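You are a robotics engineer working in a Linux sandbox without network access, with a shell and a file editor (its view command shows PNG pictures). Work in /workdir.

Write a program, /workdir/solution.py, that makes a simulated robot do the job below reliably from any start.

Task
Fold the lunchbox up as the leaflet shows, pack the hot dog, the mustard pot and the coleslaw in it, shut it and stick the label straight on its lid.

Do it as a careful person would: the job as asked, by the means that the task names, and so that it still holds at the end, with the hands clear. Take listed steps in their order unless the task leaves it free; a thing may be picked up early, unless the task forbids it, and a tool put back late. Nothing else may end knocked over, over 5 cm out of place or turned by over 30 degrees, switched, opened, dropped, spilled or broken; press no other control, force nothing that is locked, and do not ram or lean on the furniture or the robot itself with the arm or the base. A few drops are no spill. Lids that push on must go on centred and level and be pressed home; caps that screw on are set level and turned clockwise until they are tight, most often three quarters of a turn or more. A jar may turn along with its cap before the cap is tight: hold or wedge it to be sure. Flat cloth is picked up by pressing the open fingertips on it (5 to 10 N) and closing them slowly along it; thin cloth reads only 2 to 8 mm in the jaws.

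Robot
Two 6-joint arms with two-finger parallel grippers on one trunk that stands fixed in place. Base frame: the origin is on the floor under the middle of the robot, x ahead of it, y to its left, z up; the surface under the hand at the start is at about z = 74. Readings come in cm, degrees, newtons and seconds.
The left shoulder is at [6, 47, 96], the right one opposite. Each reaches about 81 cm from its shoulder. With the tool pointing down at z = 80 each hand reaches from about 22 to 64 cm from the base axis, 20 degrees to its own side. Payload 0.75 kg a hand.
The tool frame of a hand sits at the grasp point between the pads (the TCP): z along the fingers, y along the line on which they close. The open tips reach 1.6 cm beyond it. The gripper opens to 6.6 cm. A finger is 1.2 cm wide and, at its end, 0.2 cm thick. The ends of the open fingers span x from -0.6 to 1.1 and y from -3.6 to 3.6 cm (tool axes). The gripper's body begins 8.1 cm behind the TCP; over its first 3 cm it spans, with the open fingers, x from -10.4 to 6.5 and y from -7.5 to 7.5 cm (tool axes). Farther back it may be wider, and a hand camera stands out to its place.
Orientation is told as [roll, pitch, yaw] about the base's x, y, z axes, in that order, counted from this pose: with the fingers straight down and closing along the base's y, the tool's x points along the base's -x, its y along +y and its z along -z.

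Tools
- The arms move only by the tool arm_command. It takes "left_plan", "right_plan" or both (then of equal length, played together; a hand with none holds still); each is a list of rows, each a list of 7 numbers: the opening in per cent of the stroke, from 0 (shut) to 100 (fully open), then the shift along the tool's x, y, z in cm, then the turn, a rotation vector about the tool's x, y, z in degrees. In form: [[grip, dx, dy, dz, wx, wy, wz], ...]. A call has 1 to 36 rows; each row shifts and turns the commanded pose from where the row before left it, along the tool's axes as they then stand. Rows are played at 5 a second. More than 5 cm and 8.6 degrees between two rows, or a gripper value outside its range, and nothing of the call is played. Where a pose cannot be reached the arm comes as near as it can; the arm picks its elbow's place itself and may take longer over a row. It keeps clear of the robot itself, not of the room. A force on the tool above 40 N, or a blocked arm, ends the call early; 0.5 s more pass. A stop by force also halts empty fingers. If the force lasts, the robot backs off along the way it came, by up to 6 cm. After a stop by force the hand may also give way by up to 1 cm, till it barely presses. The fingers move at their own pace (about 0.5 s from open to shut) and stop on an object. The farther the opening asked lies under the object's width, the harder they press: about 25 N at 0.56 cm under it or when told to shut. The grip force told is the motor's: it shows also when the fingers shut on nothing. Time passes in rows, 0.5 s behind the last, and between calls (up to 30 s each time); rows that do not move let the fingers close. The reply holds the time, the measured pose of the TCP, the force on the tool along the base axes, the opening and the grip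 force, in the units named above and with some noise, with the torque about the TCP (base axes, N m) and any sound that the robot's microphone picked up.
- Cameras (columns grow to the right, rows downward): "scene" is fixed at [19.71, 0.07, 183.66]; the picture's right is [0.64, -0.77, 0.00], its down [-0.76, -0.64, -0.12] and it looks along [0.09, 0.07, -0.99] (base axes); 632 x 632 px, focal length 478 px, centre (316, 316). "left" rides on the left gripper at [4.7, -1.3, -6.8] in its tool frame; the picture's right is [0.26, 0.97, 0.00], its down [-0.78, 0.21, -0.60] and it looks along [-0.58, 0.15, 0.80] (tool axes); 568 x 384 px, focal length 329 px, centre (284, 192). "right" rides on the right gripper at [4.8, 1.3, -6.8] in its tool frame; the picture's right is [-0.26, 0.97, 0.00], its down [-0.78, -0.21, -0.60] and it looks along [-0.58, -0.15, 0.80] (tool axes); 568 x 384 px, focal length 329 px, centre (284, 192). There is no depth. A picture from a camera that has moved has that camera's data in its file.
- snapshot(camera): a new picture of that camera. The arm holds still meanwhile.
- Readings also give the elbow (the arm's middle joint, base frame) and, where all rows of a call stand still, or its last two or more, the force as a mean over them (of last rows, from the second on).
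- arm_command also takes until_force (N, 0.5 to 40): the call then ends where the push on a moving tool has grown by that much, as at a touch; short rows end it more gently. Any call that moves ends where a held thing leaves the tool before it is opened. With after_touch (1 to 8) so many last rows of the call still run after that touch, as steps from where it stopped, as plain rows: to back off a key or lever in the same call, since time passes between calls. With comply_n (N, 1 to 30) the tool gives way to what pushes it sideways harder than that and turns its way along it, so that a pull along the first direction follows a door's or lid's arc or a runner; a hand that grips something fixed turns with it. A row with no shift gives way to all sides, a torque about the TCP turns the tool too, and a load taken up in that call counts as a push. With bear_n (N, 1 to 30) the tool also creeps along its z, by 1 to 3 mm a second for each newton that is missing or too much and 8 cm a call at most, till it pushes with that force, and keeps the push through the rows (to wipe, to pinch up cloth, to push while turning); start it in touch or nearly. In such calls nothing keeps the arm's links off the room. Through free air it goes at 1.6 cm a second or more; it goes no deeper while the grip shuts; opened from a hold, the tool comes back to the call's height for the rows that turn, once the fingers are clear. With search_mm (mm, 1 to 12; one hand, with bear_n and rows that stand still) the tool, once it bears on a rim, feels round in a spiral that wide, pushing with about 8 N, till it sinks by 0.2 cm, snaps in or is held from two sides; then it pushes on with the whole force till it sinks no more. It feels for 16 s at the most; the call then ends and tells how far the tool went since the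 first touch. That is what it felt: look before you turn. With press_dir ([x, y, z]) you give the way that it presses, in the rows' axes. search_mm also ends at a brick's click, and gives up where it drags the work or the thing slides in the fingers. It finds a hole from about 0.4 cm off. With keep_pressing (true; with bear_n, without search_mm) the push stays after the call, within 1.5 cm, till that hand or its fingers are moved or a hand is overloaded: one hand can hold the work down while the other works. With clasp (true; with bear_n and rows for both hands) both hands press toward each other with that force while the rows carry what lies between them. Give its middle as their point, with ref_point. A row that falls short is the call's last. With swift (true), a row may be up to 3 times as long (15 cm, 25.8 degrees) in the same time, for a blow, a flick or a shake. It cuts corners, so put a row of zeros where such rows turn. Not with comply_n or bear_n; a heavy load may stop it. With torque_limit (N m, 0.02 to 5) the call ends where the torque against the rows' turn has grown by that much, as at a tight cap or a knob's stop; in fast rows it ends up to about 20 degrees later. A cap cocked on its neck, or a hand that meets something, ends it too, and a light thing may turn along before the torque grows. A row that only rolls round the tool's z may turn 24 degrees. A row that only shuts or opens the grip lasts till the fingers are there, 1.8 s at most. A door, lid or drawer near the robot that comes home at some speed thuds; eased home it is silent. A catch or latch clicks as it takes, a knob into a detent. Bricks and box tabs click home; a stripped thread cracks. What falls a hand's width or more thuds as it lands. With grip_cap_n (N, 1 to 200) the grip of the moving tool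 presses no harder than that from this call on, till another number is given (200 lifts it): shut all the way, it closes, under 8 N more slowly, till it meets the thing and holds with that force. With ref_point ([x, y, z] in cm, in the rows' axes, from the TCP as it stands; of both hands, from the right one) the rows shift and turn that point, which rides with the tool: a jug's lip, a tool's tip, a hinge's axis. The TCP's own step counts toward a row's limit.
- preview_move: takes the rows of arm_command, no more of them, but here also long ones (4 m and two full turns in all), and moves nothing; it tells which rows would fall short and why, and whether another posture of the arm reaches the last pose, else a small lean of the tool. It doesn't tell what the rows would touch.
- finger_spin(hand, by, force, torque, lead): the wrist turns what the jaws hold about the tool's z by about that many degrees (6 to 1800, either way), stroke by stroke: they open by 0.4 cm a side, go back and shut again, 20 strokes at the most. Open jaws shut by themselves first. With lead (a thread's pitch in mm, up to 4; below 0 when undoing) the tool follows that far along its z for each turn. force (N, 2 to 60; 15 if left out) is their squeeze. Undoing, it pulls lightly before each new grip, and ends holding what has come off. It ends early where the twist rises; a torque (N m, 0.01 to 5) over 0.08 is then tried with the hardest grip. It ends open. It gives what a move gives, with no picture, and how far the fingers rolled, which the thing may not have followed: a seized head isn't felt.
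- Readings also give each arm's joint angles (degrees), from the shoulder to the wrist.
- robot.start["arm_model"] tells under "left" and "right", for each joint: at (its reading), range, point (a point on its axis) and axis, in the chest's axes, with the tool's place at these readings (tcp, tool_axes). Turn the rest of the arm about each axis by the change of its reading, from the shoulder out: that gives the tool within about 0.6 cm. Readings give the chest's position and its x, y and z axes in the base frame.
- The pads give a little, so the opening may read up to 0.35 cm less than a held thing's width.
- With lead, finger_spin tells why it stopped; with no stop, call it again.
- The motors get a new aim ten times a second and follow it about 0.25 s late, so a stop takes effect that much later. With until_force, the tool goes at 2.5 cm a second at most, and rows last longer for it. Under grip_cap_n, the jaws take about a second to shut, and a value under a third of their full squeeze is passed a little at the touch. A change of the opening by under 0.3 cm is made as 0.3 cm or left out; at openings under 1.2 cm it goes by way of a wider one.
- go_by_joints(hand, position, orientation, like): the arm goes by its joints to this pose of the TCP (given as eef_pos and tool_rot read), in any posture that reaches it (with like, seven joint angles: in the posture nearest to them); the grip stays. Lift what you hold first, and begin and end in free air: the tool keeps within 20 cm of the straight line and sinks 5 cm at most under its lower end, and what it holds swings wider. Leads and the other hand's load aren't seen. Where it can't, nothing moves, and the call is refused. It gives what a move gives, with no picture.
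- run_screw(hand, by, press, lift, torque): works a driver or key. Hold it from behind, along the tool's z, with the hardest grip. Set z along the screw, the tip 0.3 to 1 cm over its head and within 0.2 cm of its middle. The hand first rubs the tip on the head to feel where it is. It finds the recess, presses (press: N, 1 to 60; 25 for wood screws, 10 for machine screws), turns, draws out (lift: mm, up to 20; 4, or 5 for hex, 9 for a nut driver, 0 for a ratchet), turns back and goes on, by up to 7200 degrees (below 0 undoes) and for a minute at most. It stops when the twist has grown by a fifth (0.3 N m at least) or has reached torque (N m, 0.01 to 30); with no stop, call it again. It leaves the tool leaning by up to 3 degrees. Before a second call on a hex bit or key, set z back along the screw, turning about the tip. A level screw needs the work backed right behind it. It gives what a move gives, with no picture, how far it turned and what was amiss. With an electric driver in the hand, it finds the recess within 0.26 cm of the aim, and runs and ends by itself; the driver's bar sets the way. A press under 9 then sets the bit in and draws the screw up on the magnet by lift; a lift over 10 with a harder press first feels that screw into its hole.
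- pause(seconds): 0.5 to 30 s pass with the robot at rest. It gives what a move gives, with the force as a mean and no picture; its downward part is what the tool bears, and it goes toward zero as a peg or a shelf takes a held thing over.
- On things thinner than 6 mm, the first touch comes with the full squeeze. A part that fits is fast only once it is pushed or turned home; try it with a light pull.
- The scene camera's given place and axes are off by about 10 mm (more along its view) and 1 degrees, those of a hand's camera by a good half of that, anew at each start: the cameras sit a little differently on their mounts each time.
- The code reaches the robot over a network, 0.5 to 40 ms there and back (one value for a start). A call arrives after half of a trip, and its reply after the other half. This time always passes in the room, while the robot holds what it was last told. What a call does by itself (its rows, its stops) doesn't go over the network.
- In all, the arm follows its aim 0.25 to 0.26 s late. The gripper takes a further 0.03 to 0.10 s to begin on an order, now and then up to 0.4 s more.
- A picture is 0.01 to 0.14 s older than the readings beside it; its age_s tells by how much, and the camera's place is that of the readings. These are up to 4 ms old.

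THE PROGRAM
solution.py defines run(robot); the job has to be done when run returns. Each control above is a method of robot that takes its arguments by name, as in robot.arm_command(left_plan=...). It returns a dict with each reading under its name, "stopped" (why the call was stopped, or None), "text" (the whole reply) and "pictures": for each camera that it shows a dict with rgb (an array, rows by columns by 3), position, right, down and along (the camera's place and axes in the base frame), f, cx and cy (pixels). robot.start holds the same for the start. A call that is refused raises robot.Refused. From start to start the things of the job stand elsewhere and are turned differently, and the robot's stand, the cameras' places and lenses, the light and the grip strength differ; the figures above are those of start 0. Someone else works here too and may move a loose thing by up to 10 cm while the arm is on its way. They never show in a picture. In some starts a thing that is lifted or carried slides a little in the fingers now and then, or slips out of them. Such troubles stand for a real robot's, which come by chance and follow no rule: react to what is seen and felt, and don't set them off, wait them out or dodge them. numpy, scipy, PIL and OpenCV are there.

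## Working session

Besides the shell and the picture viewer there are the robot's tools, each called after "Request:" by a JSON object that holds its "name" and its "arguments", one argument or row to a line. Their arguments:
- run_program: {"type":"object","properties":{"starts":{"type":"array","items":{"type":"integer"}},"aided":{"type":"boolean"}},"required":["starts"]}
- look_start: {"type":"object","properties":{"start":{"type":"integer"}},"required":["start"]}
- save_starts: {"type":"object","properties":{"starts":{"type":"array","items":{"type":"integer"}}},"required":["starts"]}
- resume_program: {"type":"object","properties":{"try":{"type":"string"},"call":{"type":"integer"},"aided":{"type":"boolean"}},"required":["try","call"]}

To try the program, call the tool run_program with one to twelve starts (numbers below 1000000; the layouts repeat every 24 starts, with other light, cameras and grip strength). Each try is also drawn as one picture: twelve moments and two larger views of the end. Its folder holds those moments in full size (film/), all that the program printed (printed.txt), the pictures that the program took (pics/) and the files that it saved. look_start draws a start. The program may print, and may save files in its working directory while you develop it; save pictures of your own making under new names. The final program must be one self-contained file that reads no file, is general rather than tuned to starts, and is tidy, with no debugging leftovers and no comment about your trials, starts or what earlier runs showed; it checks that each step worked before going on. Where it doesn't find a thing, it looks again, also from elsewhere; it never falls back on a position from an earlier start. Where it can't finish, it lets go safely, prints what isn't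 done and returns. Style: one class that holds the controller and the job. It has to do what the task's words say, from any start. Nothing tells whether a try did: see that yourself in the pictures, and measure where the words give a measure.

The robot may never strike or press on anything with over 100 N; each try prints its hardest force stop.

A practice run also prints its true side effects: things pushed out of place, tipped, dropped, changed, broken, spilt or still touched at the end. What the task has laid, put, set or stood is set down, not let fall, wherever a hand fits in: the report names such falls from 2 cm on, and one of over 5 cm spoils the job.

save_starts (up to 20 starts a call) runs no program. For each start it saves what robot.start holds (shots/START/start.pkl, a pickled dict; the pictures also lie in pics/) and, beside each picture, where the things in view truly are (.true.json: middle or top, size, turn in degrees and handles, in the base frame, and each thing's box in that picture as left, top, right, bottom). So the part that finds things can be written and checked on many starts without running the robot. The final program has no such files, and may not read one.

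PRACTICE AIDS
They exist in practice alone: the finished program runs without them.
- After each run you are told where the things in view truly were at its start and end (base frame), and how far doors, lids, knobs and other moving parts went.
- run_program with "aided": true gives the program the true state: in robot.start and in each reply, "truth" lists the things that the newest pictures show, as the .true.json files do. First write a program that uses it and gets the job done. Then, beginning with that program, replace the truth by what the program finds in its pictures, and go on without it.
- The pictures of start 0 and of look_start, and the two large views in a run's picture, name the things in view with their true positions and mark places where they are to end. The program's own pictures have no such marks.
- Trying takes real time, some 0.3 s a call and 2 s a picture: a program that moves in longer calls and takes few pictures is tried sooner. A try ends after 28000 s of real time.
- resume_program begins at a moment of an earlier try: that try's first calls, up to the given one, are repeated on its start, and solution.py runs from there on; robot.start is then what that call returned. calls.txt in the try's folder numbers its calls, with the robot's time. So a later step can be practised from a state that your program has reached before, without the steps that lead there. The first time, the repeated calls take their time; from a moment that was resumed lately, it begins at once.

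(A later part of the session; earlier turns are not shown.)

```bash
cd /workdir; ls; ls dev; wc -l src/*.py; cat src/p0.py src/p1.py
```

```text
dev
pics
runs
shots
solution.py
src
start0
v
L.sh
__pycache__
base0.py
build.sh
cal.pkl
cal.py
calcache.pkl
core.py
data5.pkl
dry.py
dry.sh
dry2.py
eb.py
ed.py
ev.py
f1.py
flat.py
fp.py
fv.py
geo.py
good122.py
h.py
job.py
kin.py
lab.py
lo.py
mk.sh
old
pv.py
rv.py
st.py
sum.sh
sweep.py
t1.py
t2.py
t3.py
t4.py
t5.py
t6.py
t7.py
tl.py
tv.py
util.py
vis.py
  1846 src/final.py
   351 src/p0.py
   250 src/p1.py
   310 src/p2.py
   111 src/p3.py
   503 src/p4.py
   321 src/p5.py
  3692 total
"""Fold the lunchbox, pack it, shut it and label it.

Units are cm, degrees and newtons. The box frame lies on the table under the middle of the box's floor,
with x toward the lid's hinge and y to the left. A place is (x, y, yaw) in the base frame.
"""
import heapq
import itertools
import re
from collections import Counter, namedtuple
from functools import partial
from types import SimpleNamespace

import cv2
import numpy as np
from scipy.ndimage import minimum_filter1d
from scipy.optimize import least_squares
from scipy.spatial import ConvexHull, cKDTree
from scipy.spatial.transform import Rotation

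# p is the middle between the ends of the fingers; push is a force that the hand is to exert there.
Pose = namedtuple('Pose', 'p R gap push')
Block = namedtuple('Block', 'centre R size radius')
Panel = namedtuple('Panel', 'parent pivot axis outline')

HANDS = ('left', 'right')
SIDE = {'left': 1, 'right': -1}
OTHER = {'left': 'right', 'right': 'left'}
TABLE = 74.0
UP = np.array([0.0, 0.0, 1.0])
ZERO = np.zeros(3)

SHOULDER = {hand: np.array([6.0, 47.0 * SIDE[hand], 96.0]) for hand in HANDS}
UPPER_ARM, FOREARM, HAND_LENGTH, CRANK = 30.59, 30.0, 19.97, 11.24
JOINT_RANGE = np.array([[-172, 172], [-101, 67], [25, 175], [-172, 172], [-102, 123], [-172, 172]])
JOINT_SIGN = {'left': np.array([-1, 1, 1, -1, 1, -1]), 'right': np.ones(6)}
JOINT_GIVE = np.array([.3, .25, .18, .5, .6, 1.0])  # degrees per N m
STROKE = 6.6
TIP = np.array([0.4, 0.0, 1.6])
CAMERA = {hand: np.array([4.75, -1.27 * SIDE[hand], -6.81]) for hand in HANDS}
GAZE = {hand: np.array([-.448, .11 * SIDE[hand], .887]) for hand in HANDS}  # between the fingertips

FOOD = {'hot dog': (16.6, 5.4, 3.6), 'coleslaw': (5.6, 5.6, 3.4), 'mustard pot': (4.4, 4.4, 2.7)}
# x and y at which each is set down in the box, and the hand's azimuth and tilt there
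PACKING = {'hot dog': (-.2, 0, 90, -15), 'coleslaw': (-2.25, 3.6, 0, 14), 'mustard pot': (-2, -4, 0, 14)}
WALL, LID, LABEL_HEIGHT, LABEL_Y = 6.45, 12.5, 7.5, -2.0

# Places to which the box is brought so that both arms reach what they have to.
BLANK_PLACE = np.array([30.2, 6.6, 0])
PACKING_PLACE = np.array([38.0, 12, 0])
LID_PLACE = np.array([38.0, 6, 0])

FURNITURE = {
    'table': Block(np.array([40, 0, TABLE - 10]), np.eye(3), np.array([200, 300, 20]), 0),
    'stand': Block(np.array([-1, 0, 80]), np.eye(3), np.array([38.2, 132, 6.8]), 0),
    'leaflet': Block(np.array([71.5, 5, 86]), Rotation.from_euler('y', .35).as_matrix(), np.array([6, 46, 32]), 0),
}


def sin(angle):
    return np.sin(np.radians(angle))


def cos(angle):
    return np.cos(np.radians(angle))


def rot_x(angle):
    c, s = cos(angle), sin(angle)
    return np.array([[1, 0, 0], [0, c, -s], [0, s, c]])


def rot_y(angle):
    c, s = cos(angle), sin(angle)
    return np.array([[c, 0, s], [0, 1, 0], [-s, 0, c]])


def rot_z(angle):
    c, s = cos(angle), sin(angle)
    return np.array([[c, -s, 0], [s, c, 0], [0, 0, 1]])


def rot_vector(vector):
    return Rotation.from_rotvec(vector, degrees=True).as_matrix()


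def turn_between(first, second):
    return Rotation.from_matrix(first.T @ second).as_rotvec(degrees=True)


def norm(vector):
    return np.linalg.norm(vector, axis=-1)


def aim(azimuth, tilt, roll=0):
    """Tool axes for fingers that point toward the azimuth, tilted from straight down."""
    return rot_z(azimuth) @ rot_y(180 - tilt) @ rot_z(roll)


def to_world(place, points):
    return np.asarray(points) @ rot_z(place[2]).T + [place[0], place[1], TABLE]


def to_local(place, points):
    return (np.asarray(points) - [place[0], place[1], TABLE]) @ rot_z(place[2])


def pose_at(point, R, gap=0.0, finger=0, push=ZERO):
    """The pose that has one fingertip (finger = 1 or -1), or the middle of both (0), at the point."""
    return Pose(np.asarray(point) - finger * R[:, 1] * (gap / 2 + .1), R, gap, push)


def shifted(pose, shift=ZERO, gap=None, push=ZERO):
    return Pose(pose.p + shift, pose.R, pose.gap if gap is None else gap, push)


def raised(pose, height, gap=None):
    return shifted(pose, height * UP, gap)


def pressed(pose, force):
    return shifted(pose, push=-force * UP)


def blend(a, b, share):
    return Pose(a.p + (b.p - a.p) * share, a.R @ rot_vector(turn_between(a.R, b.R) * share),
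                a.gap + (b.gap - a.gap) * share, a.push + (b.push - a.push) * share)


def arm_chain(hand, joints):
    """The TCP, the tool axes, and a point on and the direction of each joint's axis."""
    waist = rot_z(joints[0])
    elbow = SHOULDER[hand] + waist @ rot_y(joints[1] + CRANK)[:, 2] * UPPER_ARM
    forearm = waist @ rot_y(joints[1] + joints[2]) @ rot_z(joints[3])
    wrist = elbow + forearm[:, 2] * FOREARM
    R = forearm @ rot_y(joints[4]) @ rot_z(joints[5])
    points = np.array([SHOULDER[hand], SHOULDER[hand], elbow, wrist, wrist, wrist])
    axes = np.array([UP, waist[:, 1], waist[:, 1], forearm[:, 2], forearm[:, 1], R[:, 2]])
    return wrist + R[:, 2] * HAND_LENGTH, R, points, axes


def forward(hand, joints):
    return arm_chain(hand, joints)[:2]


def inverse(hand, tcp, R):
    wrist = tcp - R[:, 2] * HAND_LENGTH - SHOULDER[hand]
    reach = norm(wrist)
    if not 5 < reach < UPPER_ARM + FOREARM:
        raise ValueError(f'the {hand} arm cannot reach that far')
    waist = np.degrees(np.arctan2(wrist[1], wrist[0]))
    shoulder = np.degrees(np.arctan2(norm(wrist[:2]), wrist[2]) - np.arccos(
        (UPPER_ARM ** 2 + reach ** 2 - FOREARM ** 2) / (2 * UPPER_ARM * reach))) - CRANK
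    elbow = 180 + CRANK - np.degrees(np.arccos(
        (UPPER_ARM ** 2 + FOREARM ** 2 - reach ** 2) / (2 * UPPER_ARM * FOREARM)))
    rest = (rot_z(waist) @ rot_y(shoulder + elbow)).T @ R
    return np.r_[waist, shoulder, elbow, np.degrees([np.arctan2(rest[1, 2], rest[0, 2]),
                                                     np.arccos(np.clip(rest[2, 2], -1, 1)),
                                                     np.arctan2(rest[2, 1], -rest[2, 0])])]


def arm_statics(hand, joints):
    """The TCP's lever about each joint, and the torque of the arm's weight on it (N m)."""
    tcp, R, points, axes = arm_chain(hand, joints)
    shoulder, elbow, wrist = points[1:4]
    torque = np.zeros(6)
    for last, mass, centre in ((2, .8, .3 * shoulder + .7 * elbow), (3, .75, .4 * elbow + .6 * wrist),
                               (6, .9, wrist + 7 * R[:, 2] - 1.2 * R[:, 0])):
        torque[:last] -= mass * .0981 * np.cross(axes, centre - points)[:last, 2]
    return np.cross(axes, tcp - points), torque


def lattice(*axes):
    return np.stack(np.meshgrid(*axes, indexing='ij'), -1).reshape(-1, len(axes)).astype(float)


def wire_frame(corners):
    """Points along the edges of a convex body."""
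    edges = {pair for face in ConvexHull(corners).simplices for pair in itertools.combinations(sorted(face), 2)}
    points = [np.linspace(corners[a], corners[b], 2 + int(norm(corners[a] - corners[b]) / 1.8)) for a, b in edges]
    return np.unique(np.vstack(points).round(2), axis=0)


def hand_shape(hand):
    """Points on the gripper, seen from the fingertips, how they move with the opening, and its parts."""
    finger = np.vstack([lattice((-.1, .9), (0, .2), (1.6,)), lattice((-1.9, 2.4), (.3, 2.7), (-4.3,)),
                        lattice((-2.8, 2.6), (0, 4.1), (-7.6,))])
    parts = [(finger, 1), (finger * [1, -1, 1], -1),
             (lattice((-3.2, 2.6), (-7.5, 7.5), (-8.3, -11.5)), 0),
             (lattice((-3, 3), (-3.5, 3.5), (-11.5, -22)), 0),
             (lattice((-2.1, 2.1), (-2.1, 2.1), (-1.5, 1.3)) @ rot_y(25).T + [-8, 0, -11], 0),
             (lattice((-6.5, -3), (-1.3, 1.3), (-11.5, -13.5)), 0),
             (lattice((4.2, 6.5), (-1.1, 1.1), (-6.5, -9.5)) - [0, 1.4 * SIDE[hand], 0], 0)]
    wires = [(wire_frame(corners) - TIP, side) for corners, side in parts]
    return (np.vstack([wire for wire, _ in wires]),
            np.vstack([np.tile([0, side / 2, 0], (len(wire), 1)) for wire, side in wires]),
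            np.cumsum([len(wire) for wire, _ in wires[:-1]]))


HAND_SHAPE = {hand: hand_shape(hand) for hand in HANDS}


def hand_points(hand, pose):
    points, opening, _ = HAND_SHAPE[hand]
    return (points + opening * pose.gap) @ pose.R.T + pose.p


def block_at(place, size, foot=0.0, radius=0.0):
    return Block(to_world(place, [0, 0, foot + size[2] / 2]), rot_z(place[2]), np.array(size), radius)


def block_distance(block, points):
    """The least signed distance of the points from a block with rounded upright edges."""
    over = abs((points - block.centre) @ block.R) - block.size / 2
    if block.radius:
        flat = over[:, :2] + block.radius
        over = np.c_[norm(np.maximum(flat, 0)) + np.minimum(flat.max(1), 0) - block.radius, over[:, 2]]
    return (norm(np.maximum(over, 0)) + np.minimum(over.max(1), 0)).min()


def block_rim(block):
    rim = lattice(np.linspace(-1, 1, 9), np.linspace(-1, 1, 5), (0,))
    rim = rim[abs(rim).max(1) == 1]
    if block.radius:
        rim /= norm(rim)[:, None]
    return rim * block.size / 2 @ block.R.T + block.centre


def food_block(name, place):
    return block_at(place, FOOD[name], radius=0 if name == 'hot dog' else FOOD[name][0] / 2)


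def blank_panels():
    """The panels of the flat blank, parents first. Each folds up about its axis through its pivot."""
    def across(*half):
        return [*half, *((x, -y) for x, y in half[::-1])]

    panels = {
        'floor': Panel(None, (0, 0), (0, 0), across((6.4, 10.32), (-6.4, 10.32))),
        'front': Panel('floor', (-6.4, 0), (0, 1), across((-6.4, 10), (-12.7, 10))),
        'back': Panel('floor', (6.4, 0), (0, -1), across((12.7, 10), (6.4, 10))),
        'lid': Panel('back', (12.7, 0), (0, -1), across((25.2, 9.2), (12.7, 9.2))),
        'flap': Panel('lid', (25.2, 0), (0, -1), across((30.9, 6.5), (30.25, 8.05), (28.7, 8.7), (25.2, 8.7))),
    }
    for hand, side in SIDE.items():
        for name, parent, outline in (
                ('front ear', 'front', [(-6.7, 10), (-6.9, 15.9), (-11, 15.9), (-12.3, 13.4), (-12.5, 10)]),
                ('back ear', 'back', [(12.5, 10), (12.3, 13.4), (11, 15.9), (6.9, 15.9), (6.7, 10)]),
                ('outer', 'floor', [(6.5, 10.32), (6.5, 16.62), (-6.5, 16.62), (-6.5, 10.32)]),
                ('top', f'{hand} outer', [(6.2, 16.62), (6.2, 17.32), (-6.2, 17.32), (-6.2, 16.62)]),
                ('inner', f'{hand} top', [(6.15, 17.32), (5.85, 23.4), (-5.85, 23.4), (-6.15, 17.32)]),
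                ('wing', 'lid', [(24.5, 9.2), (22.7, 14.55), (18.6, 14.55), (16.27, 13.35), (13.96, 11.34),
                                 (13, 9.2)])):
            outline = [(x, side * y) for x, y in outline][::side]
            panels[f'{hand} {name}'] = Panel(parent, (0, outline[0][1]), (side, 0), outline)
    return panels


PANELS = blank_panels()


def panel_marks(name):
    """Sample points on a panel's face and edges, and the half planes that bound it."""
    def on_hinge(panel, *ends):
        return panel.parent and all(abs((end - panel.pivot) @ panel.axis[::-1]) < .01 for end in ends)

    corners = np.array(PANELS[name].outline, float)
    sides = np.roll(corners, -1, 0) - corners
    normals = sides[:, ::-1] * [1, -1] / norm(sides)[:, None]
    bounds = (normals * corners).sum(1)
    low, size = corners.min(0), np.ptp(corners, axis=0)
    counts = np.ceil(size / 1.6)
    face = low + (lattice(*map(np.arange, counts)) + .5) * size / counts
    face = face[(face @ normals.T < bounds).all(1)]
    rim = []
    for start, side in zip(corners, sides):
        if not any(on_hinge(child, start, start + side) for child in PANELS.values() if child.parent == name):
            count = int(np.ceil(norm(side)))
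            crease = bool(on_hinge(PANELS[name], start, start + side))
            rim += [[*(start + side * (k + .5) / count), 0, *(side / count), 0, crease] for k in range(count)]
    rim = np.reshape(rim, (-1, 7))
    return SimpleNamespace(face=np.c_[face, np.zeros(len(face))], area=np.prod(size / counts),
                           rim=rim[:, :3], along=rim[:, 3:6], crease=rim[:, 6] > 0,
                           normals=normals, bounds=bounds, middle=np.r_[low + size / 2, 0], size=np.r_[size, .3])


MARKS = {name: panel_marks(name) for name in PANELS}


def panel_frames(angles):
    """Each panel's rotation and shift from the flat blank into the box frame."""
    frames = {}
    for name, panel in PANELS.items():
        angle = angles.get(name, 0.0)
        if panel.parent:
            R, shift = frames[panel.parent]
            pivot = np.r_[panel.pivot, 0]
            fold = rot_x(panel.axis[0] * angle) if panel.axis[0] else rot_y(panel.axis[1] * angle)
        else:
            R, shift, pivot, fold = np.eye(3), .15 * UP, np.array([-6.4, 0, 0]), rot_y(-angle)
        frames[name] = R @ fold, shift + R @ (pivot - fold @ pivot)
    return frames


def blank_outline():
    """Points and outward normals along those edges of the flat blank that border on the table."""
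    lines = [[(30.9, 0), (30.9, 6.5), (30.6, 7.63), (29.82, 8.42), (28.7, 8.7), (25.3, 8.7)],
             [(24.5, 9.3), (22.7, 14.55), (18.6, 14.55), (17.4, 14.0), (16.27, 13.35), (15.07, 12.39),
              (13.96, 11.34), (13.4, 10.35)],
             [(12.5, 10.4), (12.3, 13.4), (11.0, 15.9), (6.9, 15.9)],
             [(6.15, 17.3), (5.85, 23.4), (4.6, 23.4)], [(2.2, 23.4), (-2.2, 23.4)],
             [(-4.6, 23.4), (-5.85, 23.4), (-6.15, 17.3)],
             [(-6.9, 15.9), (-11, 15.9), (-12.3, 13.4), (-12.5, 10.2)], [(-12.7, 9.9), (-12.7, 1.3)]]
    rows = []
    for line in map(np.array, lines):
        for start, side in zip(line, np.diff(line, axis=0)):
            count = max(1, int(norm(side) / .5))
            normal = side[::-1] * [1, -1] / norm(side)
            rows += [[*(start + side * (k + .5) / count), 0, *normal, 0] for k in range(count)]
    rows = np.vstack([rows, np.array(rows) * [1, -1, 1, 1, -1, 1]])
    return rows[:, :3], rows[:, 3:]


OUTLINE, OUTWARD = blank_outline()


def ramp(values, low, high):
    return np.clip((values - low) / (high - low), 0, 1)


def contrast(figure, ground):
    return figure / figure.sum() - ground / ground.sum()


def blur(image, sigma):
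    return cv2.GaussianBlur(image, (0, 0), sigma)


def grow(image, pixels):
    return cv2.dilate(image, np.ones((2 * round(pixels) + 1,) * 2, np.uint8))


def project(camera, points):
    local = (points - camera.position) @ camera.R
    return local[..., :2] / np.maximum(local[..., 2:], .01) * camera.focal + camera.centre


def sample(image, pixels):
    pixels = np.clip(pixels, -9, 9999).astype(np.float32)
    return cv2.remap(image, pixels[..., 0], pixels[..., 1], cv2.INTER_LINEAR)


class LunchboxPacker:
    """The controller of the two arms, the eyes, and the job."""

    def __init__(self, robot):
        self.robot = robot
        self.reading = robot.start
        self.offset = {hand: np.zeros(6) for hand in HANDS}
        self.mount = {hand: np.zeros(7) for hand in HANDS}
        self.scene_camera = None
        self.command = {hand: self.joints(hand) for hand in HANDS}
        self.wanted = {hand: self.joints(hand) for hand in HANDS}
        self.lead = {hand: np.zeros(6) for hand in HANDS}
        self.bias = {hand: np.zeros(6) for hand in HANDS}
        self.goal = {hand: self.measured(hand) for hand in HANDS}
        self.clicks = 0
        self.box = None
        self.angles = dict.fromkeys(PANELS, 0.0)
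        self.unsure = {}
        self.hold = None
        self.carried = None
        self.food = {}
        self.label = None
        self.done = set()
        self.tries = Counter()

    # ---- Arm control

    def call(self, name, **arguments):
        try:
            reply = getattr(self.robot, name)(**arguments)
        except self.robot.Refused as refusal:
            raise RuntimeError(f'{name} was refused: {refusal}') from refusal
        if 'left_eef_pos' in reply:
            self.reading = reply
        self.clicks += sum(line.count('click') for line in reply['text'].splitlines() if 'heard' in line)
        return reply

    def joints(self, hand):
        """The joint readings, sharpened by the finer reading of the TCP."""
        joints = np.delete(self.reading[f'{hand}_joint angles'], 2) * JOINT_SIGN[hand]
        miss = self.reading[f'{hand}_eef_pos'] - forward(hand, joints)[0]
        joints[:3] += np.degrees(np.linalg.lstsq(arm_statics(hand, joints)[0][:3].T, miss, rcond=.05)[0])
        return joints

    def pose_of(self, hand, joints, gap):
        tcp, R = forward(hand, joints + self.offset[hand])
        return pose_at(tcp + R @ TIP, R, gap)

    def measured(self, hand):
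        return self.pose_of(hand, self.joints(hand), self.reading[f'{hand}_finger_gap'])

    def solve(self, hand, pose):
        """The joint readings at which the hand has the pose, leaning it off a stretched wrist."""
        joints = inverse(hand, pose.p - pose.R @ TIP, pose.R)
        if joints[4] < 10 + self.offset[hand][4]:
            joints[4] = 10 + self.offset[hand][4]
            R = forward(hand, joints)[1]
            joints = inverse(hand, pose.p - R @ TIP, R)
        joints -= self.offset[hand]
        if (joints < JOINT_RANGE[:, 0]).any() or (joints > JOINT_RANGE[:, 1]).any():
            raise ValueError(f'the {hand} arm would be at the end of a joint')
        return joints

    def drive(self, hand, pose):
        """The joint command that makes up for friction and sag and gives the pose's push."""
        joints = self.solve(hand, pose)
        levers, weight = arm_statics(hand, joints)
        friction = np.array([.17, .55 + .08 * abs(weight[1]), .45 + .035 * abs(weight[2]), .2, .3, .2])
        sag = weight * [0, .14, .12, .15, .3, 0] + [0, .22, 0, 0, -.1, 0]
        self.lead[hand] = np.clip(self.lead[hand] + 12 * (joints - self.wanted[hand]), -1, 1)
        self.wanted[hand] = joints
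        return joints + self.lead[hand] * friction - sag + self.bias[hand] + JOINT_GIVE * (levers @ pose.push) / 100

    def anchor(self, hand, pose):
        """Command the pose outright, so that the relative rows that follow have a known origin."""
        joints = self.drive(hand, pose)
        tcp, R = forward(hand, joints)
        self.call('go_by_joints', hand=hand, position=tcp.tolist(),
                  orientation=Rotation.from_matrix(R * [-1, 1, -1]).as_euler('xyz', degrees=True).tolist(),
                  like=np.insert(joints * JOINT_SIGN[hand], 2, 0).tolist())
        self.command[hand] = joints
        self.goal[hand] = pose._replace(gap=self.goal[hand].gap)

    def row(self, hand, pose):
        joints = self.drive(hand, pose)
        origin, axes = forward(hand, self.command[hand])
        tcp, R = forward(hand, joints)
        while norm(tcp - origin) > 4.9 or norm(turn_between(axes, R)) > 8.5:
            joints = .1 * self.command[hand] + .9 * joints
            tcp, R = forward(hand, joints)
        self.command[hand], self.goal[hand] = joints, pose
        return np.r_[np.clip(pose.gap / STROKE * 100, 0, 100), (tcp - origin) @ axes, turn_between(axes, R)].tolist()

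    def play(self, tracks, **options):
        """Play a list of poses for each hand, one pose a row."""
        length = max(map(len, tracks.values()))
        tracks = {hand: track + track[-1:] * (length - len(track)) for hand, track in tracks.items()}
        first = restarts = 0
        while first < length:
            plans = {f'{hand}_plan': [self.row(hand, pose) for pose in track[first:first + 36]]
                     for hand, track in tracks.items()}
            reply = self.call('arm_command', **plans, **options)
            trouble = reply['stopped'] or ('out of reach' if 'out of reach' in reply['text'] else '')
            stop_row = re.search(r'row (\d+)', trouble)
            if not trouble:
                first += 36
            elif 'left the tool' in trouble and restarts < 3:
                # Card that gives way between the fingers is reported like a lost grip.
                restarts += 1
                first = min(length, first + (int(stop_row.group(1)) if stop_row else 36)) - 1
                for hand in HANDS:
                    self.anchor(hand, tracks[hand][first] if hand in tracks else self.goal[hand])
            else:
                for hand in HANDS:
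                    self.command[hand] = self.wanted[hand] = self.joints(hand)
                    self.goal[hand] = self.measured(hand)._replace(gap=self.goal[hand].gap)
                raise RuntimeError(trouble)

    def move(self, ways, speed=12.0, dwell=0, **options):
        """Move the hands together in straight lines through their lists of poses."""
        tracks = {hand: [] for hand in ways}
        start = {hand: self.goal[hand] for hand in ways}
        for leg in range(max(map(len, ways.values()))):
            end = {hand: way[min(leg, len(way) - 1)] for hand, way in ways.items()}
            rows = int(np.ceil(max(max(norm(end[hand].p - start[hand].p) / (.2 * speed),
                                       norm(turn_between(start[hand].R, end[hand].R)) / 4.8,
                                       norm(end[hand].push - start[hand].push) / 5, .1) for hand in ways)))
            for hand in ways:
                tracks[hand] += [blend(start[hand], end[hand], (k + 1) / rows) for k in range(rows)]
            start = end
        for hand, track in tracks.items():
            for pose in track:
                self.solve(hand, pose)
        self.play({hand: track + track[-1:] * dwell for hand, track in tracks.items()}, **options)

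    def go(self, hand, *way, **options):
        self.move({hand: way}, **options)

    def grip(self, hand, gap, **options):
        self.go(hand, self.goal[hand]._replace(gap=gap), dwell=3, **options)
        return self.measured(hand).gap

    def trim(self, hand):
        """Aim beyond the goal by as much as a load keeps the soft joints short of it."""
        self.bias[hand] = np.clip(self.bias[hand] + .8 * (self.wanted[hand] - self.joints(hand)), -2.5, 2.5)

    # ---- Getting about

    def surroundings(self, *without):
        """Everything that stands around the box, as blocks."""
        blocks = {**FURNITURE, **{name: food_block(name, place) for name, place in self.food.items()}}
        if self.label is not None:
            middle = to_world(self.label, [2.66, 0, 0])
            blocks['feeder'] = block_at((*middle[:2], self.label[2]), (11.8, 12, LABEL_HEIGHT))
            blocks['label'] = block_at(self.label, (11.4, 7.6, .1), LABEL_HEIGHT)
        return [block for name, block in blocks.items() if name not in without]

    def card_blocks(self, place=None):
        place = self.box if place is None else place
        return [Block(to_world(place, R @ MARKS[name].middle + shift), rot_z(place[2]) @ R, MARKS[name].size, 0)
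                for name, (R, shift) in panel_frames(self.angles).items()]

    def room(self, hand, pose, blocks):
        """How far (up to 4 cm) the hand would be from the blocks; far below zero if out of reach."""
        try:
            self.solve(hand, pose)
        except ValueError:
            return -99.0
        return self.clearance(hand_points(hand, pose), blocks)

    def strain(self, hand, pose):
        """Grows from 0 to 1 as the wrist is rolled to the end of its range."""
        return (abs(self.solve(hand, pose)[[3, 5]]).max() / JOINT_RANGE[5, 1]) ** 4

    @staticmethod
    def clearance(points, blocks):
        low, high = points.min(0), points.max(0)
        return min([4.0] + [block_distance(block, points) for block in blocks if (
            abs(2 * block.centre - low - high) < abs(block.R) @ block.size + high - low + 8).all()])

    def sweep(self, hand, start, end):
        """The rows of a move that is straight in the joints."""
        first, last = self.solve(hand, start), self.solve(hand, end)
        rough = [forward(hand, joints) for joints in np.linspace(first, last, 7)]
        rows = 1 + int(6 * max(max(norm(b[0] - a[0]) / 3.2, norm(turn_between(a[1], b[1])) / 6)
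                               for a, b in zip(rough, rough[1:])))
        return [self.pose_of(hand, first + (last - first) * share, start.gap + (end.gap - start.gap) * share)
                for share in np.linspace(0, 1, rows + 1)[1:-1]] + [end]

    def route(self, hand, end, other):
        """Rows to the pose that keep clear of all that is known and of the other hand's pose."""
        start = shifted(self.goal[hand])
        blocks = self.surroundings() + self.card_blocks()
        neighbour = cKDTree(hand_points(OTHER[hand], other))

        def clear(pose):
            points = hand_points(hand, pose)
            return min(self.clearance(points, blocks), neighbour.query(points, distance_upper_bound=6)[0].min() - 1.5)

        def cost(track):
            shortfall = max(min(2, *(room - .2 + .15 * norm(pose.p - at.p) for at, room in ends)) - clear(pose)
                            for pose in track)
            return len(track) + 200 * max(0, shortfall)

        ends = [(pose, clear(pose)) for pose in (start, end)]
        outward = np.array([0, SIDE[hand], .4])
        nodes = [start, end, self.parked(hand)]
        for pose in (start, end):
            detours = (4 * UP, 9 * UP, 16 * UP, -6 * pose.R[:, 2], 7 * outward, 15 * outward,
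                       [-5, 0, 7], [-5, 10 * SIDE[hand], 12], (TABLE + 32 - pose.p[2]) * UP)
            nodes += [node for node in map(partial(shifted, pose), detours) if self.room(hand, node, blocks) > 1]
        queue, ticket, reached = [(0, 0, 0, 0, None, [])], itertools.count(1), set()
        while True:
            _, _, spent, node, origin, rows = heapq.heappop(queue)
            if node in reached:
                continue
            ahead = norm(nodes[node].p - end.p) / 3.2
            if origin is not None:
                leg = self.sweep(hand, nodes[origin], nodes[node])
                spent += 2 + cost(leg + [blend(a, b, .5) for a, b in zip([nodes[origin]] + leg, leg)]) / 2
                heapq.heappush(queue, (spent + ahead, next(ticket), spent, node, None, rows + leg))
            elif node == 1:
                return rows
            else:
                reached.add(node)
                for k, pose in enumerate(nodes):
                    least = sum(max(norm(a.p - b.p) / 3.2, norm(turn_between(a.R, b.R)) / 6)
                                for a, b in ((nodes[node], pose), (pose, end)))
                    heapq.heappush(queue, (spent + 1.3 * least + 5 * (k != 1), next(ticket), spent, k, node, rows))

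    def travel(self, ends):
        """Bring the hands to their poses through free air, together where they stay well apart."""
        tracks, poses = {}, dict(self.goal)
        for hand, end in ends.items():
            tracks[hand] = self.route(hand, end, poses[OTHER[hand]])
            poses[hand] = end
        if len(tracks) == 2:
            for k in range(max(map(len, tracks.values()))):
                left, right = (hand_points(hand, tracks[hand][min(k, len(tracks[hand]) - 1)]) for hand in HANDS)
                if cKDTree(left).query(right, distance_upper_bound=5)[0].min() < 4:
                    for hand, track in tracks.items():
                        self.play({hand: track})
                    return
        if tracks:
            self.play(tracks)

    @staticmethod
    def parked(hand):
        return pose_at([30, 44 * SIDE[hand], 98], aim(-25 * SIDE[hand], 10), STROKE)
```

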